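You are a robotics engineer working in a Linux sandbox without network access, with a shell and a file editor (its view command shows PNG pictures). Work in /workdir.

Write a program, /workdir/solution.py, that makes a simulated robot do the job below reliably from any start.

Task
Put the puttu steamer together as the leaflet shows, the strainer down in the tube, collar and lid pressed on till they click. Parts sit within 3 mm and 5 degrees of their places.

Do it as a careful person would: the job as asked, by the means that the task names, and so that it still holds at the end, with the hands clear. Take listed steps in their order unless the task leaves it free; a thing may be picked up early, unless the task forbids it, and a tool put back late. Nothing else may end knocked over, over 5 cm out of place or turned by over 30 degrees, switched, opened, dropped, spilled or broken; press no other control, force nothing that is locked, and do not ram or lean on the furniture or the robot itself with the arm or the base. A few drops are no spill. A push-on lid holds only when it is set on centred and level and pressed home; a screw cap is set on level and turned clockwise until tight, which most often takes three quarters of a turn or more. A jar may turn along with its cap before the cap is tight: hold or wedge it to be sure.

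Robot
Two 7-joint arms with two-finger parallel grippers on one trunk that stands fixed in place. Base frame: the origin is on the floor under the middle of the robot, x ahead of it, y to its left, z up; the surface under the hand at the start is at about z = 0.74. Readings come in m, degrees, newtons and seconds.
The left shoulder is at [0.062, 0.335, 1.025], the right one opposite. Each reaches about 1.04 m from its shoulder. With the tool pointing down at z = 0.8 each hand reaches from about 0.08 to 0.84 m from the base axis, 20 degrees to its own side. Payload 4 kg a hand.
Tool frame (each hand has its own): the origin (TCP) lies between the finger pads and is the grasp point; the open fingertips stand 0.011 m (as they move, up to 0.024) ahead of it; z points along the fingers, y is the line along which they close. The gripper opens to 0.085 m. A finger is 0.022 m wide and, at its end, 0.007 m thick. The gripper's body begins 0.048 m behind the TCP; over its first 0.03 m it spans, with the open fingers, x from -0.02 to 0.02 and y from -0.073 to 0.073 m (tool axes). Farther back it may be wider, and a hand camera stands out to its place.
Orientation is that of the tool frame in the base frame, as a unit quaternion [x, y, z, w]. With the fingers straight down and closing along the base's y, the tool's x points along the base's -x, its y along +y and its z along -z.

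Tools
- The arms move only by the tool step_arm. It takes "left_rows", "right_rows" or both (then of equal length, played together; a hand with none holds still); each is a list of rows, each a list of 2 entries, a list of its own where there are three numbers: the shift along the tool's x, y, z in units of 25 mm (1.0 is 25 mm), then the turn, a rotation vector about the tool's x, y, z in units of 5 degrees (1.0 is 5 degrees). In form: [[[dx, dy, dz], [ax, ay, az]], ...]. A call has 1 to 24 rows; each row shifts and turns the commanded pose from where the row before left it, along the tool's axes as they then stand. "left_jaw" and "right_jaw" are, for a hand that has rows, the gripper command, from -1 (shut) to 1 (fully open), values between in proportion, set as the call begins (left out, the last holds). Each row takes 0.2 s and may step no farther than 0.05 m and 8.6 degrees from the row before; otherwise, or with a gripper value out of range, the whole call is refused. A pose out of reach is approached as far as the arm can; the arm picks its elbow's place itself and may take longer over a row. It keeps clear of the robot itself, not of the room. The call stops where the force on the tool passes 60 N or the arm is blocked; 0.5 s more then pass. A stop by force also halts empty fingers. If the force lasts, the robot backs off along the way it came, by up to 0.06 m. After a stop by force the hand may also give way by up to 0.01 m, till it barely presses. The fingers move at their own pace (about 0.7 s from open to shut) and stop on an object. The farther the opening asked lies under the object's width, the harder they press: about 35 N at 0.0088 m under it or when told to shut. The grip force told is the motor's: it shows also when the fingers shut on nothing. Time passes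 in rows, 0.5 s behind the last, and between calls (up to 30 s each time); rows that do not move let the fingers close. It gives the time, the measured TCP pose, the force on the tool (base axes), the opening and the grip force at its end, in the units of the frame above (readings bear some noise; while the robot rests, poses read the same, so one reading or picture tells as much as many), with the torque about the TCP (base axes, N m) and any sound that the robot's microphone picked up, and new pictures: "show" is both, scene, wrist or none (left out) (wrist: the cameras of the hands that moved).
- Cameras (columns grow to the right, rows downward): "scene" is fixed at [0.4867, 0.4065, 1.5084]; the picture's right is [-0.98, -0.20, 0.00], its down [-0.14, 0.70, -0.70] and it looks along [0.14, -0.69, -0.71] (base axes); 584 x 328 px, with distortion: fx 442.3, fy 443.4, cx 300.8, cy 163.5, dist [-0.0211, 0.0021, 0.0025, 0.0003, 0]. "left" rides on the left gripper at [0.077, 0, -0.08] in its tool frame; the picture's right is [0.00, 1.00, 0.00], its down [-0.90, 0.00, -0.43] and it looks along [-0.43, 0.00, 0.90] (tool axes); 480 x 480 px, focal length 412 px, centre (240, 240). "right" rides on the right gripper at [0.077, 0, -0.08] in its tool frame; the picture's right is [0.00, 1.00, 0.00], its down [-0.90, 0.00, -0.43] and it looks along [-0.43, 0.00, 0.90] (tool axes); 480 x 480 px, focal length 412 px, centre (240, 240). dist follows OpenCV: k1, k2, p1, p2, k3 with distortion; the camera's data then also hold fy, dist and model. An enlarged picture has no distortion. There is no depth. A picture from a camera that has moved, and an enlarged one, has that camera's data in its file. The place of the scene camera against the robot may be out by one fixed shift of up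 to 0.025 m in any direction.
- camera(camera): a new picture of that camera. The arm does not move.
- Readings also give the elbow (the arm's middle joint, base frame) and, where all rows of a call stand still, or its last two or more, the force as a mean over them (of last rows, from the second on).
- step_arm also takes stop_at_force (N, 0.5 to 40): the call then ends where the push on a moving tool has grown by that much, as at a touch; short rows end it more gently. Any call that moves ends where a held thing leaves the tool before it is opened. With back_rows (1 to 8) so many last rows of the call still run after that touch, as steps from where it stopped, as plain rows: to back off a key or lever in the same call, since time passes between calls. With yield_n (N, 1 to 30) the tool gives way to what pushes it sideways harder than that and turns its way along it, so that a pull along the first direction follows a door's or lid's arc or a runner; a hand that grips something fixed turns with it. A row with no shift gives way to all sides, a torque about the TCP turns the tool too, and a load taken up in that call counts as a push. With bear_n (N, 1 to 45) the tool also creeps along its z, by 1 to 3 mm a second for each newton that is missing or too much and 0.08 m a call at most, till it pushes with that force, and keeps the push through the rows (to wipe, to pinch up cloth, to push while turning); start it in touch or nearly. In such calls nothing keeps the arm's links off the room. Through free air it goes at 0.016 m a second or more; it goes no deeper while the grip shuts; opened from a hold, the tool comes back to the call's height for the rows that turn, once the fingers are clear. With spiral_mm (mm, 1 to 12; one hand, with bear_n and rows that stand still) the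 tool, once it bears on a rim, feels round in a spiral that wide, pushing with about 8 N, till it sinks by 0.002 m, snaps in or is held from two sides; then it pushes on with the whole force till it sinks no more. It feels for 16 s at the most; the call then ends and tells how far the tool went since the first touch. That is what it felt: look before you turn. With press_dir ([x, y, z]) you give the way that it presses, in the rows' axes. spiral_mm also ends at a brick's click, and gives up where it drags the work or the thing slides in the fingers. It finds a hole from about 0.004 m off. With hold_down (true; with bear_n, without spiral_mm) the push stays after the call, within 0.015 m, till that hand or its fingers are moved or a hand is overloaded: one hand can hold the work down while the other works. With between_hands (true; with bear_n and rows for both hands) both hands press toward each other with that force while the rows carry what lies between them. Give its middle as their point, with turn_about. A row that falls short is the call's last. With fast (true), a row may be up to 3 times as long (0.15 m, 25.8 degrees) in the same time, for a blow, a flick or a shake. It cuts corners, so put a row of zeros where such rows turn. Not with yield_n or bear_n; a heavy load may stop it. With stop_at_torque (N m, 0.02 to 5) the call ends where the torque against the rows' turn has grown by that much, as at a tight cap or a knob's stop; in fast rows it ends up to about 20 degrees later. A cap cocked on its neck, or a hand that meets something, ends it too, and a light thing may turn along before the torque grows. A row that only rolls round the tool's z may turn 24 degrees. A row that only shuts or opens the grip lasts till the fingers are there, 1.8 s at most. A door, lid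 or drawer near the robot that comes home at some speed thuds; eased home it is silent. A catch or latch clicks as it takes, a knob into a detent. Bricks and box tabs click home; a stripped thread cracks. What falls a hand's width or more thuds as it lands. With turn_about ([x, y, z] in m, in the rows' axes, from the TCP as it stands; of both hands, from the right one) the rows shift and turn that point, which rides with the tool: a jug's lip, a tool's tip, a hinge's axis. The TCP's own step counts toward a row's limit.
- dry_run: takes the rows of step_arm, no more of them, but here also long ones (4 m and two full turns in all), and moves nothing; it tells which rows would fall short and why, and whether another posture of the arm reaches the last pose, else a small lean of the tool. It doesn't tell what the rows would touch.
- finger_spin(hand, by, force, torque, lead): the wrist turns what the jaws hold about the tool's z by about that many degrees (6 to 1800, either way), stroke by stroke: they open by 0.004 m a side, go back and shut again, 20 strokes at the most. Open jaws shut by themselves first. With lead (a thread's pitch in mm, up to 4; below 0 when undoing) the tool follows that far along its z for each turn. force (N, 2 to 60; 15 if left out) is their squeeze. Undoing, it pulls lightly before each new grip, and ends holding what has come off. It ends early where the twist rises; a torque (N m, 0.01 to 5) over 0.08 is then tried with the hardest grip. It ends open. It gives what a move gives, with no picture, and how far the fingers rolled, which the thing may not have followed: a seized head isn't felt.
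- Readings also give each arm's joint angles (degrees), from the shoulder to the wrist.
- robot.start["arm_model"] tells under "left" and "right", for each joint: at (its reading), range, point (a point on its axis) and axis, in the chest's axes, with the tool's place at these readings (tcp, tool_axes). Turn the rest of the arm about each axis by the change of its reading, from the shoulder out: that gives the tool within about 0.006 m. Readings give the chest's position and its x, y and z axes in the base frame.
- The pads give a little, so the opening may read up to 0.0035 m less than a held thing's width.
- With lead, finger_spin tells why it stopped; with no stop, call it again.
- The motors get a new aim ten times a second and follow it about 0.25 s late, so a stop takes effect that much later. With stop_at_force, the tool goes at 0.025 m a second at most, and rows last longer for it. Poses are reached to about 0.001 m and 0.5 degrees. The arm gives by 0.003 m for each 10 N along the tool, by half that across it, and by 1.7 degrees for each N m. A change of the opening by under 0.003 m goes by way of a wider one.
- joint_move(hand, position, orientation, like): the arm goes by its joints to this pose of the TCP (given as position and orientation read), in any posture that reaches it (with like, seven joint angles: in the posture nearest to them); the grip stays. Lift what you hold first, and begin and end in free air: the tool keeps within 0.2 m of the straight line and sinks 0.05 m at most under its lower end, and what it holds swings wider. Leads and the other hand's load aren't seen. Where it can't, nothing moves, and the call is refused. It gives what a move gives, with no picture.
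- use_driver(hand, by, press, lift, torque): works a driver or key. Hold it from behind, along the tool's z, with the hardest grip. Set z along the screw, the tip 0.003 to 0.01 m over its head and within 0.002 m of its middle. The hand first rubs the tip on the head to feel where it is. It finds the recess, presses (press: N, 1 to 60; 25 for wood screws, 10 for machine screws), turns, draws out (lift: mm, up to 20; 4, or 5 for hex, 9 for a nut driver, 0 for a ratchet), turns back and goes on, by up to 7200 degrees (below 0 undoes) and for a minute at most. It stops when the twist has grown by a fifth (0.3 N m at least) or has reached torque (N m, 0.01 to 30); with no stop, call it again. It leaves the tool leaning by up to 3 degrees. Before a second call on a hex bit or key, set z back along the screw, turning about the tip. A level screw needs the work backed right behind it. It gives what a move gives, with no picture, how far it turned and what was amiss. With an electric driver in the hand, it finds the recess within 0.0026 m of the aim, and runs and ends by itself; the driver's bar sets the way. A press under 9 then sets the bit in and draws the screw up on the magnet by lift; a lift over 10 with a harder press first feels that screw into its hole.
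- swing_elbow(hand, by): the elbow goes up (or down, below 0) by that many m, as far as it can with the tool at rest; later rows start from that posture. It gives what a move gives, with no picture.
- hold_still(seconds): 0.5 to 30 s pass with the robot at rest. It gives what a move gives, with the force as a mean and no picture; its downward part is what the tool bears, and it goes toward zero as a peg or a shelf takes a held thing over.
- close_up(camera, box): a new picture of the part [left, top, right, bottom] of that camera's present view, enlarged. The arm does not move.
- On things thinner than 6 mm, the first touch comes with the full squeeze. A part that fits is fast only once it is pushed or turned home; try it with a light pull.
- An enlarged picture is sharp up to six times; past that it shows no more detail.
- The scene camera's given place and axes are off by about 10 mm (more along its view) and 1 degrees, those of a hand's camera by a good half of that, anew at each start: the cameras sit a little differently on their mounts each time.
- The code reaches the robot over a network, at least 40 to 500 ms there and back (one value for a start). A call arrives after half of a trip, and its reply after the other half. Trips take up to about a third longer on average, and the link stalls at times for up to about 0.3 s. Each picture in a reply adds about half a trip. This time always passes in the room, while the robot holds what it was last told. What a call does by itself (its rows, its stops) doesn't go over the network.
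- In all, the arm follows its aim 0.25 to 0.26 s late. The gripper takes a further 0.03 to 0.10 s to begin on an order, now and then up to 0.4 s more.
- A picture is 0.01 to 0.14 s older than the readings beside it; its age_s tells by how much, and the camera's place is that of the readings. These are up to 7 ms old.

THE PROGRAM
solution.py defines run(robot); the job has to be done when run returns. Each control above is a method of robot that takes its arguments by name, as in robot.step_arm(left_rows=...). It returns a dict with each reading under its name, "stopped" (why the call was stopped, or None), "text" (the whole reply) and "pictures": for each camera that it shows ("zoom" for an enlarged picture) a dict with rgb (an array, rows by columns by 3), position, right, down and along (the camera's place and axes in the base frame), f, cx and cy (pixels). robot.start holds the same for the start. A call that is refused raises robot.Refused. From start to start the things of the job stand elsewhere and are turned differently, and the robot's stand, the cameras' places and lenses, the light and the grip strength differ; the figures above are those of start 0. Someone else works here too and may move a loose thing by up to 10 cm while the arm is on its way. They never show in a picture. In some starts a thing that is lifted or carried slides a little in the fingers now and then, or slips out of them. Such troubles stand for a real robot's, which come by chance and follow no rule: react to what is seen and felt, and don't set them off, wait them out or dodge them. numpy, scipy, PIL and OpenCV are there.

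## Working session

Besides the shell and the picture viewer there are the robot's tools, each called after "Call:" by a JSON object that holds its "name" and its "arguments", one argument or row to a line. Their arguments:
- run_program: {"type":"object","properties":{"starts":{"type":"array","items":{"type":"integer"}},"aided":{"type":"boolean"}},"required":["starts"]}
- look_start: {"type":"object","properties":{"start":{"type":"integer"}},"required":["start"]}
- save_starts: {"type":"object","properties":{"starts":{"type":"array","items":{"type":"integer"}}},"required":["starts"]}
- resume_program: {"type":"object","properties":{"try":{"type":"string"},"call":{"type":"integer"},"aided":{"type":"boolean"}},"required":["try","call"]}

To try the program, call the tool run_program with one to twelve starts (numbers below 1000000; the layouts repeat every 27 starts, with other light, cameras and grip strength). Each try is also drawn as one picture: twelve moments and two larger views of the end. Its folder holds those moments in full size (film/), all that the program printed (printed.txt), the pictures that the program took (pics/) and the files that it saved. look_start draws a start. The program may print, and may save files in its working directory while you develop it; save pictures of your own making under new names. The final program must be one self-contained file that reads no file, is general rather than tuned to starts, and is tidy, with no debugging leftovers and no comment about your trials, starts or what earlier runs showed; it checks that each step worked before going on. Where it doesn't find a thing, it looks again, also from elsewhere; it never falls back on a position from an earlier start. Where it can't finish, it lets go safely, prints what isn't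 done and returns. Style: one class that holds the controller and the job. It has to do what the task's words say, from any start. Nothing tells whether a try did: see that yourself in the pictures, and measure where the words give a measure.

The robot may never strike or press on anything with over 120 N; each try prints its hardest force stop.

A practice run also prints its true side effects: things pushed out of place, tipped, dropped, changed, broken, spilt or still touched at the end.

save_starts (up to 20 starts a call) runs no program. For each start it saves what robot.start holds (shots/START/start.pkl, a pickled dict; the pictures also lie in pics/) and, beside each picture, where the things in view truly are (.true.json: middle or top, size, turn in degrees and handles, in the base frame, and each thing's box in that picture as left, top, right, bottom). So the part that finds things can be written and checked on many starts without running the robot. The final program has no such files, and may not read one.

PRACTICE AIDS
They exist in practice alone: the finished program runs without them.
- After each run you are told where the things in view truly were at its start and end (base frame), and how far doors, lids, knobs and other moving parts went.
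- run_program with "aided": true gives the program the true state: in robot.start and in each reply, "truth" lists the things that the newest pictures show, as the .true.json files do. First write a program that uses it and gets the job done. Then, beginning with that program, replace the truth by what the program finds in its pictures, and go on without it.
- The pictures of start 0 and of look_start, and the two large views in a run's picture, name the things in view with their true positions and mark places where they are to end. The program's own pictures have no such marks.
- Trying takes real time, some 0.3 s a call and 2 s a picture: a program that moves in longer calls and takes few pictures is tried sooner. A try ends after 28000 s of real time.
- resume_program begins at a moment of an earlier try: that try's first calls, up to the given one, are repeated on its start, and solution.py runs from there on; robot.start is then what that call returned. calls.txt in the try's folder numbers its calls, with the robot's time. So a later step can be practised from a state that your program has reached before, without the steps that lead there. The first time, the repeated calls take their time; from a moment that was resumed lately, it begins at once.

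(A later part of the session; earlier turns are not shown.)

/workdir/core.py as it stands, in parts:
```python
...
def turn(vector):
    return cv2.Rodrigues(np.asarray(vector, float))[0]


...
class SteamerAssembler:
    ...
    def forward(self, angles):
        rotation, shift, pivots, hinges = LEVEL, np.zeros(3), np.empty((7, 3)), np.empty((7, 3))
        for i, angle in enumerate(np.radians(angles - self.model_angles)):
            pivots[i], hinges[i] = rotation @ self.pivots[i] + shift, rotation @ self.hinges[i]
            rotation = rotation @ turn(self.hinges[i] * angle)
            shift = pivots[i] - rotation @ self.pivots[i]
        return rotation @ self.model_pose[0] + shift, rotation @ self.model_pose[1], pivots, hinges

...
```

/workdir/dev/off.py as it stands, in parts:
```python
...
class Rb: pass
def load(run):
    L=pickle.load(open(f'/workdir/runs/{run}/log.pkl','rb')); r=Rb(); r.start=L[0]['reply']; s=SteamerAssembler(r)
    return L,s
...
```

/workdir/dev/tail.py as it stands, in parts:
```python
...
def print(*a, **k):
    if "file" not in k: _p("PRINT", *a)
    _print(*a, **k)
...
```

```bash
cd /workdir; cp core.py solution.py; grep -n "" runs/034_start130/dev.txt | sed -n 95,260p | cut -c1-210
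```

```text
95:     inspect strainer None clicks 0 m [27  7] sh [100 100] 
96:     route [ 692 -206 1100] [ 596 -228 1100] [ 500 -250 1100] [ 500 -250 1100] 
97:[44] t=114.2  rows=9 p=[ 500.4 -250.5 1101.9] F=[ 0.6 -0.9  0.8] w=44.8 
98:[45] t=115.9 joint_move position=[0.5, -0.25, 1.1] p=[ 500.1 -250.5 1100.4] F=[-0.8  0.7 -0.3] w=44.8 
99:     route [ 499 -251 1100] [ 500 -265 1100] [ 500 -280 1100] [ 500 -280 1100] 
100:     route [ 499 -251 1100] [ 500 -265 1100] [ 500 -280 1100] [ 500 -280 1100] 
101:[46] t=118.2  rows=6 jaw=1.0 p=[ 500.2 -280.2 1101.6] F=[-0.4  0.1  0.5] w=85.2 
102:     travel q=[45.  8. 44. 92. -5. 68. -1.] elbow y -0.291 
103:     route [ 500 -280 1100] [ 530 -180 1100] [ 560  -80 1100] [ 560  -80 1100] 
104:     route [ 500 -280 1100] [ 530 -180 1100] [ 560  -80 1100] [ 560  -80 1100] 
105:[47] t=121.3  rows=12 jaw=1.0 p=[ 559.5  -78.5 1102.3] F=[0.  0.  0.2] w=85.2 
106:     travel q=[ 38.  17.  26.  84. -28.  60.  46.] elbow y -0.2602 
107:     route [ 559  -79 1101] [ 600 -189 1101] [ 640 -300 1101] [ 640 -300 1080] 
108:     route [ 559  -79 1101] [ 600 -189 1101] [ 640 -300 1101] [ 640 -300 1080] 
109:[48] t=125.3  rows=16 jaw=1.0 p=[ 640.2 -299.7 1079.6] F=[0.1 0.2 0.5] w=85.2 
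110:     travel q=[ 48.  34.  59.  74. -10.  65. -41.] elbow y -0.1588 
111:     route [ 640 -300 1080] [ 545 -225 1080] [ 450 -150 1080] [ 450 -150 1080] 
112:     route [ 640 -300 1080] [ 545 -225 1080] [ 450 -150 1080] [ 450 -150 1080] 
113:[49] t=128.5  rows=12 jaw=1.0 p=[ 451.5 -149.7 1081.3] F=[ 0.1  0.3 -0.2] w=85.2 
114:     travel q=[ 70.  26.  67.  81. -19.  88. -85.] elbow y -0.1543 
115:     route [ 451 -150 1100] [ 436 -240 1100] [ 420 -330 1100] [ 420 -330 1100] 
116:     route [ 451 -150 1100] [ 436 -240 1100] [ 420 -330 1100] [ 420 -330 1100] 
117:[50] t=131.6  rows=12 jaw=1.0 p=[ 422.4 -329.4 1101.8] F=[ 0.7 -1.   0.9] w=85.2 
118:     travel q=[ 64.   0.  63.  97.   2.  76. -21.] elbow y -0.3278 
119:     route [ 422 -330 1100] [ 431 -175 1100] [ 440  -20 1100] [ 440  -20 1100] 
120:     route [ 422 -330 1100] [ 431 -175 1100] [ 440  -20 1100] [ 440  -20 1100] 
121:[51] t=134.8  rows=12 jaw=1.0 p=[ 437.   -19.4 1101.3] F=[-0.1 -0.2 -0.2] w=85.2 
122:     travel q=[ 77.  16.  47.  84.  -9.  70. -11.] elbow y -0.2123 
123:     route [ 437  -20 1100] [ 548   30 1100] [ 660   80 1100] [ 660   80 1060] 
124:     route [ 437  -20 1100] [ 548   30 1100] [ 660   80 1100] [ 660   80 1060] 
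125:[52] t=138.1  rows=13 jaw=1.0 p=[ 661.9   80.5 1057.9] F=[-0.1 -0.5 -1. ] w=85.2 
126:     travel q=[ 53.  38.  35.  66. -28.  48.  12.] elbow y -0.1243 
127:     route [ 661   80 1100] [ 671  -30 1100] [ 680 -140 1100] [ 680 -140 1100] 
128:     route [ 661   80 1100] [ 671  -30 1100] [ 680 -140 1100] [ 680 -140 1100] 
129:[53] t=141.1  rows=11 jaw=1.0 p=[ 680.1 -140.7 1102.9] F=[0.9 0.  0. ] w=85.2 
130:     travel q=[ 51.  31.  51.  72. -21.  56.  -4.] elbow y -0.1621 
131:     route [ 680 -141 1101] [ 615 -251 1101] [ 550 -360 1101] [ 550 -360 1100] 
132:     route [ 680 -141 1101] [ 615 -251 1101] [ 550 -360 1101] [ 550 -360 1100] 
133:[54] t=144.3  rows=12 jaw=1.0 p=[ 551.4 -358.  1102.4] F=[-0.5 -0.5  0.3] w=85.2 
134:     travel q=[ 58.  16.  70.  92.  -7.  58. -20.] elbow y -0.2323 
135:     best_state strainer 9 155 [ 514.1 -185.1  800.8] [0. 0.] 0.64
136:     search_counter strainer yaw 0 clutter 296 foot [ 514.1 -185.1  739.8] tilt 0.0 | err [ 0.1 -0.1 -0.2] tt 0 (1.9s)
137:     plan strainer heading 0 lean 15 slant 0 set 11 
138:     route [ 551 -358 1101] [ 531 -272 1101] [ 510 -185 1101] [ 510 -185  959] 
139:[55] t=149.8  rows=13 jaw=0.06 p=[ 510.1 -186.1  959.7] F=[ 0.2 -0.4 -0.4] w=44.6 
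140:     travel q=[ 60.  23.  53. 105. -21.  47.   1.] elbow y -0.1869 
141:     locate strainer off 0.3 foot [ 514.1 -185.3  739.8] tilt 0.0 | err [ 0.1 -0.3 -0.2] tt 0 
142:[56] t=151.3  rows=4 p=[ 509.7 -184.9  901.6] F=[ 0.6  1.3 -0.1] w=44.6 
143:     locate strainer off 0.4 foot [ 513.7 -185.4  739.8] tilt 0.0 | err [-0.3 -0.4 -0.2] tt 0 
144:[57] t=154.0  rows=9 saf=4 p=[ 509.4 -183.1  876. ] F=[ 0.  -0.6 -0.4] w=44.6 
145:     locate strainer off 0.1 foot [ 513.7 -185.4  739.8] tilt 0.0 | err [-0.3 -0.4 -0.2] tt 0 
146:[58] t=155.9  rows=3 jaw=-1.0 p=[ 509.5 -183.3  876.2] F=[-0.4  0.4  0.8] w=13.6 
147:[59] t=157.7  rows=6 p=[ 509.9 -183.6  927.4] F=[-0.1  0.5 -0.3] w=13.6 
148:     check_hold [-30.5   1.9 132.1] foot [ 514.  -185.   790.3] tilt 0.4 | err [-1.  -0.6 -0.7] tt 0 m [95 48] sh [100  43] 
149:     route [ 509 -184 1195] [ 560 -204 1195] [ 611 -224 1195] [ 611 -224 1195] 
150:[60] t=161.3  rows=14 p=[ 611.4 -222.8 1194.7] F=[-0.4  0.1  0. ] w=13.6 
151:     travel q=[ 33.  29.  51.  49. -28.  96.  15.] elbow y -0.2206 
152:     check_hold [-30.6   1.8 132.2] foot [ 615.4 -222.7 1057.5] tilt 0.0 | err [-0.6 -0.6 -1.5] tt 0 m [95 51] sh [100  43] 
153:     locate tube off 0.3 foot [ 694.5 -205.5  844.3] tilt 0.0 | err [-0.5 -0.5 -0.2] tt 0 
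154:[61] t=163.6  rows=7 p=[ 689.5 -204.5 1151.5] F=[-0.3 -0.2 -0.5] w=13.6 
155:     check_hold [-31.8   0.5 138.6] foot [ 693.7 -202.9 1008. ] tilt 0.7 | err [-0.4 -0.6 -1. ] tt 1 m [ 3 16] sh [100  56] 
156:[62] t=165.0  rows=3 p=[ 691.4 -205.2 1147. ] F=[-0.6  0.  -1.2] w=13.6 
157:     check_hold [-31.8   0.5 138.7] foot [ 695.9 -205.4 1003.4] tilt 0.2 | err [-0.3 -0.3 -1.6] tt 0 m [95 61] sh [100  53] 
158:[63] t=166.3  rows=3 p=[ 691.4 -205.2 1146.9] F=[ 0.   0.  -0.7] w=13.6 
159:     check_hold [-31.8   0.5 138.7] foot [ 695.9 -205.4 1003.3] tilt 0.2 | err [-0.3 -0.3 -1.7] tt 0 m [95 61] sh [100  53] 
160:[64] t=167.7  rows=3 p=[ 691.4 -206.4 1146.7] F=[ 0.9 -0.6  0. ] w=13.6 
161:     check_hold [-31.8   0.5 138.6] foot [ 694.9 -206.5 1003.1] tilt 0.3 | err [-0.8 -0.3 -0.9] tt 0 m [88 62] sh [100  53] 
162:[65] t=173.3  rows=24 saf=3 p=[ 692.3 -205.3 1076.2] F=[ 0.6 -0.4 -0.7] w=13.6 
163:[66] t=178.8  rows=24 saf=3 p=[ 692.8 -204.9 1008.9] F=[-0.6  0.6  1. ] w=13.6 STOP touch 24
164:[67] t=179.6  rows=1 p=[ 692.9 -205.  1008.8] F=[ 0.4 -0.7  0.8] w=13.6 
165:     check_hold [-31.8   0.5 138.6] foot [ 696.1 -205.1  865. ] tilt 0.3 | err [ 0.3 -1.  -2. ] tt 1 m [  0 -14] sh [100  56] 
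166:     lower_in strainer short -0.8 
167:[68] t=181.2  rows=3 jaw=-0.55 p=[ 692.9 -205.1 1008.9] F=[-0.2  0.  -0.4] w=18.7 
168:[69] t=182.9  rows=5 p=[ 693.4 -204.5 1053.3] F=[ 0.7 -0.3  0.3] w=18.7 
169:     locate tube off 0.2 foot [ 694.7 -205.4  844.3] tilt 0.0 | err [-0.3 -0.4 -0.2] tt 0 
170:     inspect strainer d=[ 0.4  0.3 -0. ] tilt 0.0 foot [ 695.2 -205.2  865.8] tilt 0.0 | err [ 0.2 -1.2 -0.2] tt 0 clicks 0 m [ 8 82] sh [100 100] 
171:     plan lid heading 15 lean 20 slant 0 set 11 
172:     route [ 693 -205 1052] [ 751 -123 1052] [809 -41 874] [809 -41 874] 
173:[70] t=187.8  rows=13 jaw=0.18 p=[806.9 -40.4 874.3] F=[-1.   0.1  0.3] w=49.5 
174:     travel q=[ 31.  68.  43.  31. -41.  68.   5.] elbow y -0.1308 
175:     locate lid off 0.4 foot [814.1 -39.7 739.8] tilt 0.0 | err [ 0.1 -0.7  0.3] tt 0 
176:[71] t=189.4  rows=4 p=[809.5 -40.9 819.6] F=[-0.8 -0.7 -0.7] w=49.5 
177:     locate lid off 0.2 foot [814.3 -39.7 739.8] tilt 0.0 | err [ 0.3 -0.7  0.3] tt 0 
178:[72] t=192.3  rows=10 saf=4 p=[808.6 -40.4 790.6] F=[-0.6  0.3  0.1] w=49.5 
179:     locate lid off 0.2 foot [814.1 -39.8 739.8] tilt 0.0 | err [ 0.1 -0.8  0.3] tt 0 
180:[73] t=194.2  rows=3 jaw=-1.0 p=[808.8 -40.2 790.1] F=[ 0.1  1.  -1. ] w=22.6 
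181:[74] t=196.1  rows=6 p=[809.1 -41.1 841.5] F=[ 0.3 -0.2 -0.3] w=22.6 
182:     check_hold [-11.3   0.4  48.2] foot [814.4 -40.5 790.7] tilt 0.1 | err [-0.6 -0.5 -0.8] tt 0 m [82 61] sh [55 57] 
183:     route [809 -41 840] [ 709 -131 1108] [ 609 -221 1108] [ 609 -221 1108] 
184:[75] t=200.1  rows=16 p=[ 610.4 -222.9 1109.9] F=[ 0.1  0.3 -0.7] w=21.9 
185:     travel q=[ 44.  24.  54.  76. -26.  71.  20.] elbow y -0.2098 
186:     check_hold [-13.4   0.5  54. ] foot [ 615.9 -222.6 1053.4] tilt 0.3 | err [-0.2 -0.7 -0.1] tt 0 m [59 31] sh [55 66] 
187:     locate tube off 0.4 foot [ 694.3 -205.4  844.3] tilt 0.0 | err [-0.7 -0.4 -0.2] tt 0 
188:[76] t=202.0  rows=7 p=[ 664.9 -211.3 1082.4] F=[-0.5  1.  -1. ] w=0.0 STOP stopped in row 5 (right hand): the held thing left the tool; the commanded pose is now the measured one heard: thud
189:PRINT the lid slipped out of the fingers
190:     route [ 664 -211 1094] [ 678 -209 1094] [ 692 -206 1094] [ 692 -206 1094] 
191:[77] t=204.0  rows=6 jaw=0.18 p=[ 691.3 -206.2 1097.5] F=[0.1 0.6 0.3] w=50.7 
192:     travel q=[ 25.  45.  46.  37. -34.  96.  13.] elbow y -0.2118 
193:     inspect lid None clicks 0 m [39 16] sh [100 100] 
194:     route [ 691 -207 1100] [ 595 -228 1100] [ 500 -250 1100] [ 500 -250 1100] 
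195:[78] t=206.7  rows=8 p=[ 500.7 -250.7 1101.1] F=[-1.2  0.1  0.1] w=50.7 
196:[79] t=208.4 joint_move position=[0.5, -0.25, 1.1] p=[ 500.5 -250.5 1100. ] F=[ 0.5 -0.6  0.4] w=50.7 
197:     route [ 500 -251 1100] [ 500 -265 1100] [ 500 -280 1100] [ 500 -280 1100] 
198:     route [ 500 -251 1100] [ 500 -265 1100] [ 500 -280 1100] [ 500 -280 1100] 
199:[80] t=210.3  rows=6 jaw=1.0 p=[ 500.5 -278.7 1101.1] F=[ 0.6 -0.2  0.3] w=85.1 
200:     travel q=[44.  8. 42. 92. -5. 68. -1.] elbow y -0.292 
201:     route [ 500 -279 1100] [ 530 -179 1100] [ 560  -80 1100] [ 560  -80 1100] 
202:     route [ 500 -279 1100] [ 530 -179 1100] [ 560  -80 1100] [ 560  -80 1100] 
203:[81] t=213.4  rows=12 jaw=1.0 p=[ 558.4  -80.1 1101. ] F=[-0.2  0.  -0.4] w=85.1 
204:     travel q=[ 37.  17.  25.  84. -27.  59.  46.] elbow y -0.2598 
205:     route [ 558  -81 1100] [ 599 -190 1100] [ 640 -300 1100] [ 640 -300 1080] 
206:     route [ 558  -81 1100] [ 599 -190 1100] [ 640 -300 1100] [ 640 -300 1080] 
207:[82] t=217.4  rows=16 jaw=1.0 p=[ 640.8 -300.5 1081.4] F=[-0.5 -0.3  0. ] w=85.1 
208:     travel q=[ 47.  34.  58.  74. -10.  66. -42.] elbow y -0.1622 
209:     route [ 641 -301 1080] [ 545 -225 1080] [ 450 -150 1080] [ 450 -150 1080] 
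210:     route [ 641 -301 1080] [ 545 -225 1080] [ 450 -150 1080] [ 450 -150 1080] 
211:[83] t=220.6  rows=12 jaw=1.0 p=[ 451.  -149.7 1081.8] F=[-0.7  0.   0.1] w=85.1 
212:     travel q=[ 70.  26.  68.  81. -19.  88. -84.] elbow y -0.1503 
213:     route [ 450 -150 1100] [ 435 -240 1100] [ 420 -330 1100] [ 420 -330 1100] 
214:     route [ 450 -150 1100] [ 435 -240 1100] [ 420 -330 1100] [ 420 -330 1100] 
215:[84] t=223.8  rows=12 jaw=1.0 p=[ 419.7 -329.2 1101.3] F=[-0.6  0.   0.2] w=85.1 
216:     travel q=[ 65.  -1.  62.  98.   4.  76. -24.] elbow y -0.3379 
217:     route [ 420 -329 1100] [ 430 -175 1100] [ 440  -20 1100] [ 440  -20 1100] 
218:     route [ 420 -329 1100] [ 430 -175 1100] [ 440  -20 1100] [ 440  -20 1100] 
219:[85] t=227.0  rows=12 jaw=1.0 p=[ 439.   -18.2 1101.5] F=[-0.3  0.  -1.2] w=85.1 
220:     travel q=[ 76.  17.  47.  83. -10.  71. -11.] elbow y -0.2086 
221:     route [ 439  -19 1100] [ 549   31 1100] [ 660   80 1100] [ 660   80 1060] 
222:     route [ 439  -19 1100] [ 549   31 1100] [ 660   80 1100] [ 660   80 1060] 
223:[86] t=230.3  rows=13 jaw=1.0 p=[ 659.9   81.1 1062. ] F=[ 0.1 -0.1 -0.1] w=85.1 
224:     travel q=[ 54.  38.  37.  66. -29.  49.  13.] elbow y -0.1224 
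225:     route [ 660   81 1100] [ 670  -30 1100] [ 680 -140 1100] [ 680 -140 1100] 
226:     route [ 660   81 1100] [ 670  -30 1100] [ 680 -140 1100] [ 680 -140 1100] 
227:[87] t=233.2  rows=10 jaw=1.0 p=[ 680.3 -142.9 1100. ] F=[-0.2  0.   0.1] w=85.1 
228:     travel q=[ 51.  31.  52.  73. -23.  55.  -2.] elbow y -0.1613 
229:     route [ 680 -143 1100] [ 615 -252 1100] [ 550 -360 1100] [ 550 -360 1100] 
230:     route [ 680 -143 1100] [ 615 -252 1100] [ 550 -360 1100] [ 550 -360 1100] 
231:[88] t=236.3  rows=12 jaw=1.0 p=[ 550.5 -355.9 1103.1] F=[-0.1 -0.2 -0.4] w=85.1 
232:     travel q=[ 59.  16.  71.  92.  -8.  59. -20.] elbow y -0.2279 
233:     best_state lid 9 64 [723.6 -72.7 759.3] [0. 0.] 0.62
234:     search_counter lid yaw 0 clutter 288 foot [723.6 -72.7 739.8] tilt 0.0 | err [-0.4 -0.7  0.3] tt 0 (2.0s)
235:     plan lid heading -45 lean 10 slant 0 set 11 
236:     route [ 550 -357 1101] [ 568 -232 1101] [722 -71 873] [722 -71 873] 
237:[89] t=243.4  rows=16 jaw=0.18 p=[717.3 -70.6 872.7] F=[ 0.8 -0.3 -0.3] w=50.3 
238:     travel q=[ 37.  67.  51.  34. -38.  84. -56.] elbow y -0.0991 
239:     locate lid off 0.5 foot [723.2 -72.4 739.8] tilt 0.0 | err [-0.8 -0.4  0.3] tt 0 
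240:[90] t=245.1  rows=4 p=[724.4 -69.8 817.1] F=[-0.1 -0.2  0.1] w=50.3 
241:     locate lid off 0.3 foot [722.9 -72.4 739.8] tilt 0.0 | err [-1.1 -0.4  0.3] tt 0 
242:[91] t=246.5  rows=3 p=[721.3 -71.1 813.6] F=[-0.4 -0.7  0.1] w=50.3 
243:     locate lid off 0.4 foot [722.8 -72.8 739.8] tilt 0.0 | err [-1.2 -0.8  0.3] tt 0 
244:[92] t=249.2  rows=9 saf=4 p=[721.9 -69.5 789.1] F=[-0.1 -0.5  0.4] w=50.3 
245:     locate lid off 0.4 foot [722.7 -72.4 739.7] tilt 0.0 | err [-1.3 -0.4  0.2] tt 0 
246:[93] t=251.1  rows=3 jaw=-1.0 p=[721.9 -69.8 789. ] F=[0.5 0.5 0.5] w=22.8 
247:[94] t=253.0  rows=6 p=[721.3 -69.7 840.2] F=[0.  0.1 0. ] w=22.8 
248:     check_hold [-5.6  0.4 48.9] foot [722.6 -72.3 789.4] tilt 1.8 | err [-0.9 -1.  -0.1] tt 0 m [84 46] sh [57 57] 
249:     route [721 -70 839] [ 677 -143 1108] [ 634 -216 1108] [ 634 -216 1108] (1.6s)
250:[95] t=258.5  rows=16 p=[ 636.6 -215.5 1110.9] F=[-0.6 -0.6 -0.5] w=22.8 
251:     travel q=[ 29.  36.  43.  50. -26.  93.  14.] elbow y -0.2126 (1.6s)
252:     check_hold [-5.6  0.4 48.9] foot [ 637.7 -216.4 1060.1] tilt 0.1 | err [-0.3 -0.4 -0.4] tt 2 m [93 46] sh [57 57] 
253:     locate tube off 0.4 foot [ 694.7 -205.3  844.2] tilt 0.0 | err [-0.3 -0.3 -0.3] tt 0 
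254:[96] t=260.5  rows=6 p=[ 692.5 -204.6 1064.8] F=[0.2 0.  0.3] w=0.0 STOP stopped in row 6 (right hand): the held thing left the tool; the commanded pose is now the measured one heard: thud
255:PRINT the lid slipped out of the fingers
256:     route [ 692 -205 1093] [ 692 -205 1093] [ 692 -206 1093] [ 692 -206 1093] 
257:[97] t=262.5  rows=6 jaw=0.18 p=[ 693.2 -204.8 1094.6] F=[-0.4 -0.2 -0.3] w=49.9 
258:     travel q=[ 23.  45.  40.  36. -30.  96.  11.] elbow y -0.2219 
259:     inspect lid None clicks 0 m [38 20] sh [100 100] 
260:     route [ 693 -205 1100] [ 596 -228 1100] [ 500 -250 1100] [ 500 -250 1100] 
```

View /workdir/runs/034_start130/film.png

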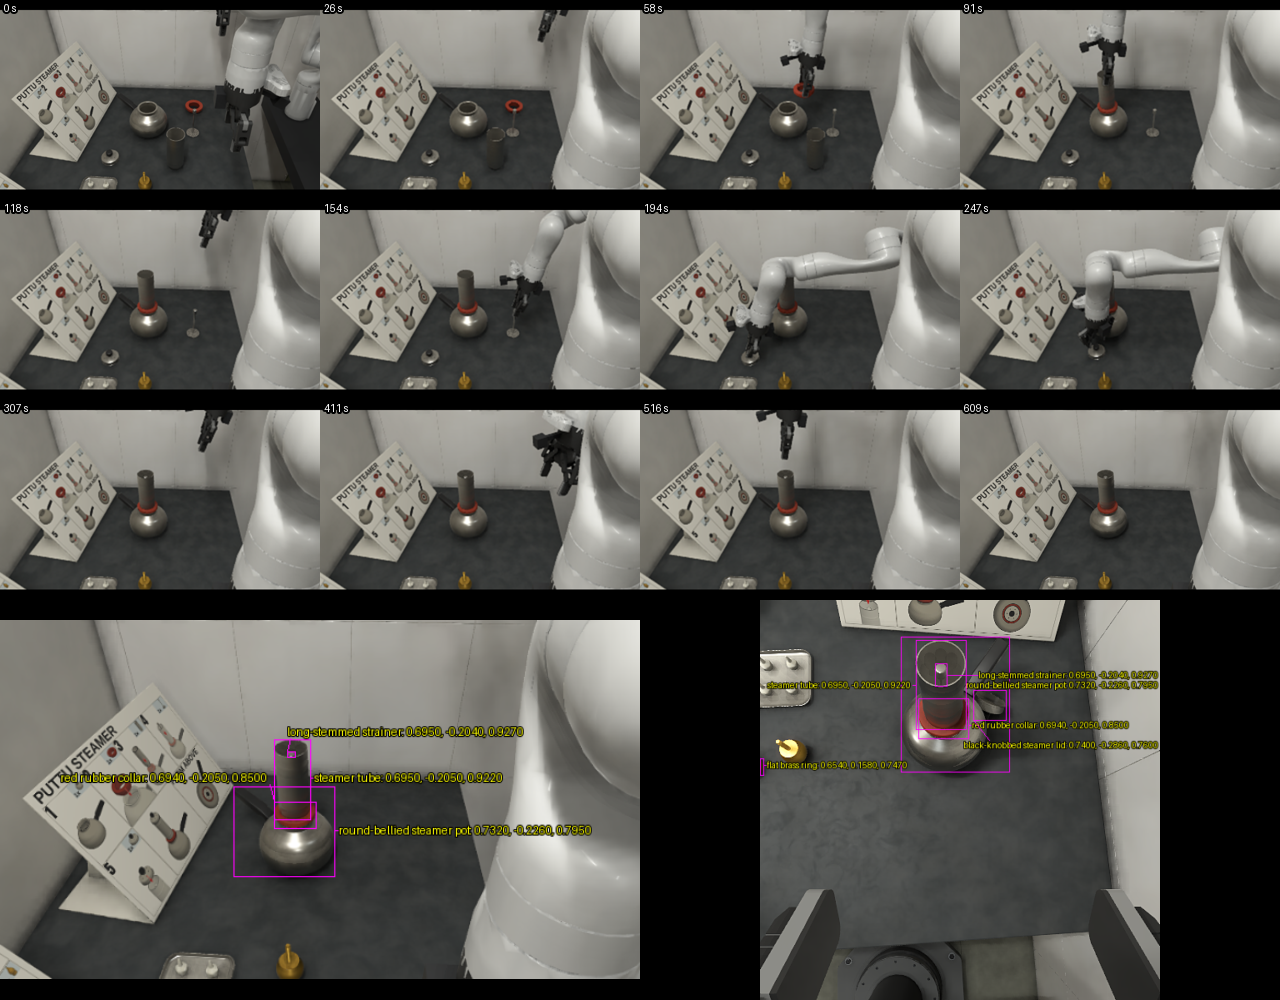

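```bash
cd /workdir; grep -n "wall" runs/034_start130/dev.txt | cut -c1-200;  grep -n "best_state\|search_counter" runs/034_start130/dev.txt | cut -c1-200 | head -8; tail -22 runs/034_start130/dev.txt | cut -c1-260; python3 - <<'E'
import pickle,numpy as np
L=pickle.load(open('runs/034_start130/log.pkl','rb'))
for e in L[-4:]:
    r=e['reply']; print(r['t'],r['right_position'],r['right_joint angles'],r['right_elbow'],r['stopped'])
m=L[0]['reply']['arm_model']['right']
for k,v in m.items(): print(k,np.round(v,3).tolist())
E
```

```text
15:     survey mount [-1.7 -5.3  0.2] [-0.02, 0.39, -0.17] counter 0.7400 wall -0.490 handle -39
135:     best_state strainer 9 155 [ 514.1 -185.1  800.8] [0. 0.] 0.64
136:     search_counter strainer yaw 0 clutter 296 foot [ 514.1 -185.1  739.8] tilt 0.0 | err [ 0.1 -0.1 -0.2] tt 0 (1.9s)
233:     best_state lid 9 64 [723.6 -72.7 759.3] [0. 0.] 0.62
234:     search_counter lid yaw 0 clutter 288 foot [723.6 -72.7 739.8] tilt 0.0 | err [-0.4 -0.7  0.3] tt 0 (2.0s)
299:     best_state lid 9 158400 [ 740.  -285.6  759.7] [150. 133.] 0.43
300:     search_counter lid yaw 150 clutter 288 foot [ 752.4 -292.7  773. ] tilt 133.0 | err [ 0.   0.4 -0.3] tt 132 (5.4s)
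345:     best_state lid 9 158400 [ 740.6 -285.6  759.7] [149.3 133. ] 0.45
346:     search_counter lid yaw 149 clutter 291 foot [ 752.9 -292.9  773. ] tilt 133.0 | err [ 0.6  0.4 -0.3] tt 132 (5.7s)
     travel q=[ 76.  17.  46.  83.  -9.  71. -11.] elbow y -0.2119 
     route [ 439  -21 1102] [ 550   30 1102] [ 660   80 1102] [ 660   80 1060] 
     route [ 439  -21 1102] [ 550   30 1102] [ 660   80 1102] [ 660   80 1060] 
[190] t=584.6  rows=13 jaw=1.0 p=[ 661.8   80.8 1060.5] F=[ 0.3 -1.1  0.2] w=84.7 
     travel q=[ 54.  38.  37.  66. -29.  48.  13.] elbow y -0.1238 
     route [ 661   80 1100] [ 671  -30 1100] [ 680 -140 1100] [ 680 -140 1100] 
     route [ 661   80 1100] [ 671  -30 1100] [ 680 -140 1100] [ 680 -140 1100] 
[191] t=587.6  rows=11 jaw=1.0 p=[ 678.9 -138.  1101.4] F=[ 0.6 -0.7 -0.2] w=84.7 
     travel q=[ 52.  31.  52.  73. -22.  56.  -4.] elbow y -0.1631 
     route [ 679 -138 1100] [ 614 -249 1100] [ 550 -360 1100] [ 550 -360 1100] 
     route [ 679 -138 1100] [ 614 -249 1100] [ 550 -360 1100] [ 550 -360 1100] 
[192] t=590.8  rows=12 jaw=1.0 p=[ 553.4 -358.  1101.1] F=[-0.4 -0.9  0.5] w=84.7 
     travel q=[ 59.  17.  71.  92.  -9.  58. -18.] elbow y -0.226 
     best_state lid 9 158400 [ 740.6 -285.6  759.7] [149.3 133. ] 0.42
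     search_counter lid yaw 149 clutter 289 foot [ 752.9 -292.9  773. ] tilt 133.0 | err [ 0.6  0.4 -0.3] tt 132 (6.6s)
PRINT there is no safe way to take the lid
PRINT giving up on the lid
     route [ 534 -339 1100] [ 464 -243 1179] [ 426 -179 1302] [ 460 -210 1248] [ 500 -250 1180] (6.7s)
[193] t=609.1  rows=16 p=[ 454.  -206.6 1259. ] F=[ 0.3 -0.5 -0.2] w=84.7 STOP stopped in row 12 (right hand): the arm was blocked (upper arm on something outside); the commanded pose is now the measured one the right upper arm leant on something, up to 29 N
PRINT the arm was stopped in row 12 (right hand): the arm was blocked (upper arm on something outside); the commanded pose is now the measured one
PRINT not done: lid
END {'pot': ([0.732, -0.226, 0.795], 0), 'tube': ([0.695, -0.205, 0.922], 0), 'strainer': ([0.695, -0.204, 0.927], 0), 'collar': ([0.694, -0.205, 0.85], 0), 'lid': ([0.74, -0.286, 0.76], 132)}
584.6 [0.6618, 0.0808, 1.0605] [54.0, 37.6, 36.6, 66.2, -28.9, 48.0, 12.7] [0.2175, -0.1238, 1.3544] None
587.6 [0.6789, -0.138, 1.1014] [51.9, 31.1, 52.0, 72.7, -22.1, 55.5, -3.5] [0.2062, -0.1631, 1.3814] None
590.8 [0.5534, -0.358, 1.1011] [58.6, 17.1, 71.2, 92.3, -8.8, 58.4, -18.4] [0.1377, -0.226, 1.427] None
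609.1 [0.454, -0.2066, 1.259] [112.0, -18.1, 53.8, 84.3, 44.4, 87.8, -54.8] [0.1122, -0.4442, 1.4237] stopped in row 12 (right hand): the arm was blocked (upper arm on something outside); the commanded pose is now the measured one
at [54.23, 14.64, 70.2, 83.68, -13.75, 91.12, -164.92]
range [[-175.0, 175.0], [-126.0, 126.0], [-175.0, 175.0], [2.0, 145.0], [-175.0, 175.0], [-117.0, 117.0], [-175.0, 175.0]]
point [[0.06, -0.33, -0.128], [0.064, -0.333, 0.0], [0.101, -0.294, 0.204], [0.133, -0.245, 0.406], [0.336, -0.293, 0.408], [0.438, -0.32, 0.411], [0.439, -0.32, 0.243]]
axis [[0.0, 0.0, 1.0], [-0.811, 0.584, 0.0], [-0.148, -0.205, -0.968], [0.257, 0.937, -0.238], [-0.966, 0.26, -0.021], [0.26, 0.966, -0.0], [-0.002, 0.001, 1.0]]Traceback (most recent call last):
  File "<stdin>", line 6, in <module>
    return _wrapfunc(a, 'round', decimals=decimals, out=out)
    return _wrapit(obj, method, *args, **kwds)
    result = getattr(arr, method)(*args, **kwds)
numpy._core._exceptions._UFuncOutputCastingError: Cannot cast ufunc 'multiply' output from dtype('float64') to dtype('bool') with casting rule 'same_kind'
```

```bash
cd /workdir; ls -la runs/*/log.pkl | awk '{print $5,$9}' | tail -30; cat dev/mc.py; ls dev; df -h . | tail -1
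```

```text
30582296 runs/020_start16/log.pkl
34755352 runs/020_start17/log.pkl
35467760 runs/020_start19/log.pkl
33362595 runs/020_start20/log.pkl
35456206 runs/022_start30/log.pkl
34746968 runs/022_start33/log.pkl
38244776 runs/022_start35/log.pkl
36867924 runs/022_start36/log.pkl
40354202 runs/022_start39/log.pkl
34080332 runs/022_start40/log.pkl
34071664 runs/022_start43/log.pkl
35483455 runs/024_start37/log.pkl
36879799 runs/024_start50/log.pkl
38953629 runs/026_start56/log.pkl
36871644 runs/026_start57/log.pkl
38932235 runs/026_start58/log.pkl
39691832 runs/026_start60/log.pkl
38283859 runs/026_start66/log.pkl
38283983 runs/026_start67/log.pkl
36202332 runs/028_start69/log.pkl
39018821 runs/028_start70/log.pkl
38996728 runs/028_start72/log.pkl
36874787 runs/028_start74/log.pkl
39686897 runs/028_start75/log.pkl
37562426 runs/029_start76/log.pkl
72435413 runs/032_start14/log.pkl
64111130 runs/032_start19/log.pkl
59264851 runs/032_start3/log.pkl
65470531 runs/032_start8/log.pkl
112131424 runs/034_start130/log.pkl
from off import *
import time,json,pickle,sys,collections
class Kin(SteamerAssembler):
    def hand(s): return s.pose
    def follow(s,poses):
        q=np.array(s.now['right_joint angles'],float)
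        for position,axes in poses:
            for _ in range(15):
                p,a,pv,h=s.forward(q); e=np.r_[position-p,.3*cv2.Rodrigues(axes@a.T)[0].ravel()]
                if e@e<1e-6: break
                J=np.r_[np.cross(h,p-pv).T,.3*h.T]; q=q+np.degrees(J.T@np.linalg.solve(J@J.T+1e-4*np.eye(6),e))
        s.now['right_joint angles']=q; s.pose=poses[-1]
    def move(s,*goals,**k):
        s.follow(straight_path(s.pose,goals,.04))
        if 'right_jaw' in k: s.now['right_width']=(k['right_jaw']+1)/2*.085
    def take_easy_posture(s):
        s.now['right_joint angles']=np.array(EASY_POSTURE,float); s.follow([MIDDLE_POSE]); s.resets+=1
    def call(s,*a,**k): pass
def layout(i):
    r=Rb(); r.start=dict(pickle.load(open(f'/workdir/shots/{i}/start.pkl','rb'))); s=Kin(r); th={}
    for c in ['scene','left','right']:
        for t in json.load(open(f'/workdir/shots/{i}/pics/000_{c}.true.json'))['things']: th[t['name']]=t
    for k,n in {"steamer pot": "pot", "steamer tube": "tube", "strainer": "strainer", "rubber collar": "collar", "steamer lid": "lid"}.items():
        t=[t for m,t in th.items() if m.endswith(k)]
        if not t: continue
        t=t[0]; c=np.array(t['centre']); c[2]=.74
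        if n=='pot': c-=turn(np.radians(t['yaw'])*UP)@(.018,.0385,0); s.handle=turn(np.radians(t['yaw']+55)*UP)[:,0]
        s.places[n]=c
    st=[t for m,t in th.items() if m.endswith('ball stem')]
    s.wall=(st[0]['centre'][1] if st else .068)-.568+.012
    s.resets=0; s.take_easy_posture(); s.resets=0
    return s
def trial(seed):
    g=np.random.default_rng(seed); i=seed%27; s=layout(i)
    if len(s.places)<5: return None
    n=STEPS[g.integers(4)]; moved=n if g.random()<.8 else 'pot'
    for k in STEPS[:STEPS.index(n)]: s.done.append(k); s.places[k]=s.seat_of(k)
    home=s.places[moved].copy()
    for _ in range(200):
        a=g.uniform(0,6.283); p=home+g.uniform(.05,.1)*np.array([np.cos(a),np.sin(a),0]); s.put_at(moved,p)
        if moved=='pot':
            stack=['pot']+s.done; things=s.obstacles(); free=[k for k in s.places if k not in stack]
            gap=min(distances(part_balls(k,(s.places[k],LEVEL))[:,:3],s.obstacles(without=k)).min() for k in free)
        else: gap=distances(part_balls(n,(s.places[n],LEVEL))[:,:3],s.obstacles(without=n)).min()
        if gap>.02 and p[1]-max(PARTS[moved]['body'])[0]>s.wall+.02 and p[1]<s.wall+.53: break
    else: return None
    t0=time.process_time(); stage='start'
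    try:
        if s.done: s.hover(s.done[-1],s.places[s.done[-1]])
        else: s.move((np.array(LOOKOUTS[-1][0]),hand_axes(*LOOKOUTS[-1][1:])))
        s.resets=0
        stage='plan'; axes,back,h=s.plan(n); d=f'h{heading_of(axes):.0f} l{lean_of(axes):.0f} s{np.degrees(np.arccos(back[2])):.0f}'
        stage='to '+d; s.travel(grasp_pose(n,s.places[n]+.085*back,axes),PARTS[n]['opening'])
        s.move(grasp_pose(n,s.places[n],axes)); s.held=n; s.now['right_width']=PARTS[n]['width']; s.hold_at((s.places[n],LEVEL)); s.shift(.05*back)
        stage='carry '+d; ax=s.hand_pose_for(0,h)[1]; s.travel(s.hand_pose_for(s.stand_off(n,ax),h))
        s.move(s.hand_pose_for(s.mouth_of(n)),s.hand_pose_for(s.seat_of(n))); s.held=None; s.places[n]=s.seat_of(n); s.shift(.06*UP)
        stage='hover'; s.hover(n,s.seat_of(n))
        if n=='lid': stage='press'; s.press_on('lid',3); stage='withdraw'; s.withdraw()
        res='ok'
    except Setback as e: res=f'FAIL {stage}: {str(e)[:20]}'
    return dict(seed=seed,n=n,moved=moved,res=res,t=time.process_time()-t0,gap=gap,p=p,pot=s.places['pot'],resets=s.resets,wall=s.wall)
if __name__=='__main__':
    seeds=range(*map(int,sys.argv[1:4])) if sys.argv[1]!='l' else map(int,sys.argv[2:]); C=collections.Counter(); T=[]
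    for seed in seeds:
        r=trial(seed)
        if not r: continue
        C[r['res'].split()[0]]+=1; T.append(r['t']); C['resets']+=r['resets']>0
        if r['res']!='ok' or sys.argv[1]=='l': print(seed,r['n'],r['moved'],r['res'],r['p'][:2],'pot',r['pot'][:2],f"gap {r['gap']:.3f} wall {r['wall']:.2f} {r['t']:.0f}s",flush=True)
    print(dict(C),f'time mean {np.mean(T):.1f} max {max(T):.1f}')
a.txt
b.txt
base.py
c.txt
core_014.py
core_017.py
core_019a.py
core_023.py
core_pre_tidy.py
core_v026.py
core_v031.py
core_v033.py
d.txt
ed.py
exp1.py
exp2.py
exp3.py
exp4.py
exp5.py
exp6.py
exp7.py
exp8.py
exp9.py
falls.py
handle.py
kin.py
lying.py
m.png
mc.py
mcw.py
meas.py
mont.py
motion.py
off.py
ov.txt
ov0.png
ov1.png
ov2.png
overview.py
replay.py
replay_lib.py
seg.sh
show.py
side.py
slides.py
sum.py
t1.py
t10.py
t11.py
t12.py
t13.py
t14.py
t15.py
t16.py
t17.py
t18.py
t19.py
t2.py
t20.py
t21.py
t22.py
t23.py
t24.py
t25.py
t26.py
t27.py
t28.py
t29.py
t3.py
t30.py
t31.py
t32.py
t33.py
t34.py
t35.py
t36.py
t37.py
t38.py
t39.py
t4.py
t40.py
t41.py
t42.py
t43.py
t44.py
t45.py
t46.py
t47.py
t48.py
t49.py
t5.py
t6.py
t7.py
t8.py
t9.py
tab.py
tail.py
tr.py
v.png
vis.py
/dev/vda        252G  4.1G   78G   6% /
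```

```bash
cd /workdir/dev; cat off.py; cat > elb0.py <<'E'
import pickle,glob,numpy as np,os
out=[]
for f in sorted(glob.glob('/workdir/runs/0*/log.pkl')):
    try: L=pickle.load(open(f,'rb'))
    except Exception as e: continue
    if not isinstance(L,list) or not L or 'reply' not in L[0] or 'arm_model' not in L[0]['reply']: continue
    s={k:v for k,v in L[0]['reply'].items() if k not in('pictures','truth')}
    calls=[]
    for e in L[1:]:
        r={k:v for k,v in e['reply'].items() if k not in('pictures','truth')}
        calls.append((e['tag'],e.get('args'),r))
    out.append((f.split('/')[-2],s,calls))
pickle.dump(out,open('/workdir/dev/calls.pkl','wb')); print(len(out),sum(len(c) for _,_,c in out))
E
timeout 500 python3 elb0.py
```

```text
import sys,pickle,importlib.util,numpy as np,cv2
from PIL import Image
sys.path.insert(0,'/workdir')
import core
from core import *
np.set_printoptions(precision=2,suppress=True,linewidth=170)
class Rb: pass
def load(run):
    L=pickle.load(open(f'/workdir/runs/{run}/log.pkl','rb')); r=Rb(); r.start=L[0]['reply']; s=SteamerAssembler(r)
    return L,s
def view(s,L,i):
    s.now=L[i]['reply']; s.view=s.make_view(L[i]['reply']['pictures']['right']); return s.view
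def surveyed(run):
    L,s=load(run); idx=[i for i,l in enumerate(L) if i and l['pic'] is not None][:4]
    V=[view(s,L,i) for i in idx]; G={n:s.best_group(V,n) for n in PARTS}; s.sighted={n:g for n,g in G.items() if g}; s.places=s.calibrate(); s.handle,s.wall=s.find_handle(V),s.find_wall(V)
    return L,s
def draw(v,fits=(),k=2,gamma=0.75):
    im=(255*(v['rgb']/255).clip(0,1)**gamma).astype(np.uint8); im[v['free']==0]//=np.array([1,1,2],np.uint8)
    im=cv2.resize(im,None,fx=k,fy=k,interpolation=cv2.INTER_CUBIC)
    for name,pose in fits:
        for e in PARTS[name]['edges']:
            for u in outline(v,e,pose)[1]: cv2.circle(im,tuple(((u+.5)*k).astype(int).tolist()),1,(0,255,0),-1)
    return im
def save(ims,cols=4):
    ims=list(ims)
    while len(ims)%cols and len(ims)>cols: ims.append(ims[0]*0)
    Image.fromarray(np.vstack([np.hstack(ims[i:i+cols]) for i in range(0,len(ims),cols)])).save('/workdir/dev/v.png')
60 3965
```

```bash
cd /workdir/dev; cat > elb1.py <<'E'
from off import *
D=pickle.load(open('calls.pkl','rb'))
def poses_of(p,A,rows):
    out=[]
    for d,w in rows:
        p=p+A@np.array(d)*.025; A=A@turn(np.radians(5*np.array(w))); out.append((p,A))
    return out
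def follow(s,q,poses):
    q=np.array(q,float)
    for position,axes in poses:
        for _ in range(15):
            p,a,pv,h=s.forward(q); e=np.r_[position-p,.3*cv2.Rodrigues(axes@a.T)[0].ravel()]
            if e@e<1e-7: break
            J=np.r_[np.cross(h,p-pv).T,.3*h.T]; q=q+np.degrees(J.T@np.linalg.solve(J@J.T+1e-4*np.eye(6),e))
    return q
CASES=[]
for run,st,calls in D:
    r=Rb(); r.start=st; s=SteamerAssembler(r); prev=st
    for i,(tag,a,rep) in enumerate(calls):
        if 'right_joint angles' not in rep: continue
        if tag=='step' and 'right_rows' in a and not rep['stopped'] and 'bear_n' not in a:
            q0=np.array(prev['right_joint angles']); p,A=s.forward(q0)[:2]
            CASES.append((run,i+1,s,q0,poses_of(p,A,a['right_rows']),np.array(rep['right_joint angles']),rep['t']-prev['t'],rep['right_elbow']))
        prev=rep
if __name__=='__main__':
    R=[]
    for run,i,s,q0,poses,q1,dt,el in CASES:
        if abs(q1-q0).max()<8: continue
        q=follow(s,q0,poses); e=s.forward(q)[2][3]; e1=s.forward(q1)[2][3]
        R.append((np.linalg.norm(e-e1),run,i,q0,q1,q-q1,e[1],e1[1],len(poses)))
    R.sort(key=lambda r:-r[0]); E=np.array([r[0] for r in R]); print(len(E),np.percentile(E,[50,75,90,99,100])*1000)
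    np.set_printoptions(precision=0)
    for r in R[:25]: print(f'{r[0]*1000:.0f}',*r[1:6],f'{r[6]:.3f} {r[7]:.3f}',r[8])
    print('lowest elbows'); 
    for r in sorted(R,key=lambda r:r[7])[:15]: print(f'{r[0]*1000:.0f}',*r[1:6],f'{r[6]:.3f} {r[7]:.3f}',r[8])
E
OMP_NUM_THREADS=1 timeout 500 python3 elb1.py
```

```text
1780 [  2.54   3.74   5.31  34.32 289.58]
290 018_start3 8 [49.  8. 44. 91. -5. 67. -5.] [  33.    7.   -2.  145.  131.   43. -156.] [ 22.  39.  17.  11.   7.  51. -46.] -0.084 -0.307 9
259 032_start3 71 [ 55.  77.  76. 105. -18.  42. -81.] [  93.   48.   17.  104.   61.   56. -144.] [ 29.  25.  57.   1. -74. -22.  63.] 0.019 -0.014 18
253 032_start8 65 [ 56.  76.  76. 110. -18.  38. -80.] [  93.   49.   19.  104.   59.   56. -142.] [ 28.  25.  55.   2. -72. -21.  61.] 0.020 -0.013 18
229 020_start17 58 [ 70.  64.  75.  66. -50.  82. -62.] [ 81.   9.  33. 136.  12.  34. -89.] [ 37.  29.  64.   0. -51.  13.  65.] -0.090 -0.261 14
219 017_start41 25 [ 62.  42.  54. 114. -39.  40. -32.] [ 101.   75.   54.  125.   55.   36. -167.] [ 12.  28.  30.   0. -85. -10.  84.] 0.052 0.072 16
169 020_start14 27 [ 40.  31.  24. 119. -22.  24.  -0.] [  96.   67.   47.  124.   61.   43. -119.] [ 13.  20.  25.   1. -47. -20.  47.] 0.072 0.057 16
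167 008_start0 58 [ -5.  64.   8.  31. -16.  82.  70.] [ -6.  69.  10.   2. -19. 105.  65.] [ 15. -20.  59.  34. -39.   2.  19.] -0.292 -0.380 9
160 032_start14 79 [ 55.  76.  80.  93. -16.  54. -81.] [  92.   50.   36.  115.   93.   30. -160.] [  17.   17.   32.   -0. -103.  -28.   93.] 0.041 -0.007 18
71 015_start6 9 [ 70.  27.  68.  81. -19.  88. -84.] [ -5.  31.  15. 107. -19.  35.  32.] [ 16.   4.  23.  -0. -19.   6.  17.] -0.291 -0.355 19
65 016_start53 25 [ 85.  94.  90.  94.  -8.  79. -91.] [ 65.  21.  33. 102.  -7.  52. -31.] [ 17.   6.  25.   1. -14.   3.  14.] -0.141 -0.195 20
64 008_start2 9 [ 71.  27.  69.  81. -20.  88. -84.] [ -6.  29.  18. 114. -29.  36.  75.] [ 14.   4.  21.   0. -16.   6.  15.] -0.303 -0.358 24
58 017_start41 27 [ 101.   75.   54.  125.   55.   36. -167.] [  97.   62.   49.  126.   65.   47. -170.] [ 5.  6. 10.  1. -7. -9.  7.] 0.055 0.041 4
57 020_start16 9 [ 71.  26.  69.  81. -19.  88. -84.] [ -2.  25.  21. 113. -21.  36.  37.] [ 15.   3.  21.   0. -15.   5.  14.] -0.291 -0.342 18
52 014_start2 9 [ 71.  27.  69.  81. -20.  88. -84.] [ -0.  27.  24. 115. -30.  36.  60.] [ 12.   4.  18.   0. -13.   5.  12.] -0.292 -0.337 21
47 018_start3 20 [46.  8. 40. 91. -4. 68. -6.] [  9.  44.  18.  93. -58. 105. -30.] [ 8.  2. 14.  1. -5.  7.  5.] -0.247 -0.292 13
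43 020_start17 56 [ 64.  30.  94.  93. -30.  65.   1.] [ 48.  22.  80. 137. -41.  33.  32.] [ -6.  -5. -11.  -0.  11.  -5. -13.] -0.255 -0.218 14
36 008_start5 53 [ 54.  49.  95.  70. -41.  80. -21.] [ 74.  41. 100.  76. -38. 105. -65.] [-1.  5.  6.  0. -5.  3.  4.] -0.040 -0.063 9
35 020_start20 43 [ 47.  57.  52.  48. -40.  80. -11.] [ 60.  37.  52. 103. -66.  29.  29.] [ -6.  -3. -10.  -0.   9.  -5.  -6.] -0.144 -0.113 8
34 026_start56 71 [ 38.  35.  59.  62. -32.  92.  22.] [ 79. -12.  50.  98.  29.  60. -36.] [12. -4.  7.  0.  7.  3. -6.] -0.438 -0.410 10
32 008_start1 22 [  5.  30.  -5. 107. -31.  23.  60.] [ 62.  17.  40. 105.  -8.  53. -20.] [-14.  -2. -19.  -1.   8.  -1.  -8.] -0.253 -0.224 12
32 032_start8 115 [ 50.  15.  59.  99. -26.  42.  23.] [ 23.  33.  40.  60. -22.  89.  15.] [ 6.  3. 14.  0. -8.  3.  5.] -0.217 -0.246 8
32 017_start41 28 [  97.   62.   49.  126.   65.   47. -170.] [ 28.  38. -14.  72.  21.  61. -48.] [  7.  -1.  13.   1. -10.  -2.   6.] -0.189 -0.213 16
31 022_start40 25 [ 71.  20.  40. 108.  -9.  48. -28.] [ 36.  22.  25.  77. -11.  73.   8.] [10.  2. 15.  0. -7.  1.  5.] -0.211 -0.242 11
31 026_start67 33 [ 64.  19.  31. 108.  -5.  47. -32.] [30. 22. 15. 76. -7. 73.  6.] [10.  1. 17.  0. -7.  1.  6.] -0.225 -0.255 11
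31 020_start15 37 [ 91.  36.  70. 106. -35.  56.  -9.] [101.  37.  75. 115. -20.  41. -20.] [ 2.  4.  5.  0. -7.  2.  7.] -0.055 -0.076 8
lowest elbows
11 020_start16 50 [ 63.  22.  82.  93. -18.  60. -10.] [139. -24. 125. 126.  40.  34. -39.] [ 2.  1.  3.  0. -2. -2.  2.] -0.419 -0.429 15
1 032_start8 82 [ 5. 27.  3. 72. -2. 71.  2.] [-14.  50. -16.  60.  34.  47. 138.] [-0. -0. -0.  0. -0. -0.  0.] -0.411 -0.411 24
34 026_start56 71 [ 38.  35.  59.  62. -32.  92.  22.] [ 79. -12.  50.  98.  29.  60. -36.] [12. -4.  7.  0.  7.  3. -6.] -0.438 -0.410 10
1 032_start8 83 [-14.  50. -16.  60.  34.  47. 138.] [-12.  54. -13.  66.  37.  38. 132.] [-0.  0.  0. -0. -0.  0.  0.] -0.409 -0.408 4
2 032_start8 84 [-12.  54. -13.  66.  37.  38. 132.] [-11.  61.  -9.  68.  40.  29. 126.] [ 0. -0.  1.  0. -0. -1. -0.] -0.401 -0.403 19
13 032_start8 107 [ 20.  61.  54.  80. -32.  33. -32.] [ 63. -11.  50. 110.  18.  44. -16.] [ 5. -2.  3.  0.  3.  1. -2.] -0.412 -0.399 17
24 026_start57 68 [ 25.  40.  49.  50. -31.  96.  17.] [ 70. -10.  44.  98.  24.  58. -32.] [11. -3.  7.  0.  5.  2. -4.] -0.416 -0.396 10
6 020_start16 52 [168. -38. 122. 109.  47.  45. -31.] [134. -14. 109.  92.  21.  70. -27.] [ 1. -1.  0. -1.  1.  1. -1.] -0.394 -0.391 13
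4 028_start74 68 [ 25.  46.  41.  32. -31. 102.  11.] [ 65.  -9.  41.  98.  22.  58. -30.] [ 2. -0.  2.  0.  1.  0. -1.] -0.394 -0.390 16
4 026_start58 71 [ 30.  41.  40.  43. -27.  97.  13.] [ 62.  -8.  38.  98.  22.  57. -30.] [ 3. -0.  3.  0.  1.  0. -0.] -0.388 -0.385 13
3 026_start60 78 [ 31.  31.  41.  62. -21.  89.  14.] [ 62.  -8.  39.  98.  21.  57. -28.] [ 2. -0.  1.  0.  1.  0. -1.] -0.387 -0.384 10
5 032_start3 101 [ -6.  19.  25. 124. -28.  37.  82.] [-15.  27.  16. 128. -39.  26.  94.] [ 2.  0.  1. -0.  0.  1. -1.] -0.379 -0.384 4
167 008_start0 58 [ -5.  64.   8.  31. -16.  82.  70.] [ -6.  69.  10.   2. -19. 105.  65.] [ 15. -20.  59.  34. -39.   2.  19.] -0.292 -0.380 9
8 026_start66 70 [ 35.  31.  39.  62. -20.  88.  14.] [ 57.  -8.  34.  97.  20.  58. -28.] [ 5. -1.  4.  1.  2. -0. -2.] -0.385 -0.378 12
3 028_start69 69 [47.  8. 42. 91. -4. 68. -6.] [ 54.  -8.  31.  98.  20.  57. -28.] [ 2. -0.  2.  0.  0. -0. -0.] -0.379 -0.377 10
```

```bash
cd /workdir; cat > solution.py <<'E'
def run(robot):
    s=robot.start
    print(s['t'],s['right_position'],s['right_joint angles'],s['right_elbow'],s.get('stopped'), 'arm_model' in s)
    print([l for l in s['text'].split('\n') if 'lean' in l or 'arm' in l][:3])
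E
```

```text
(no output)
```

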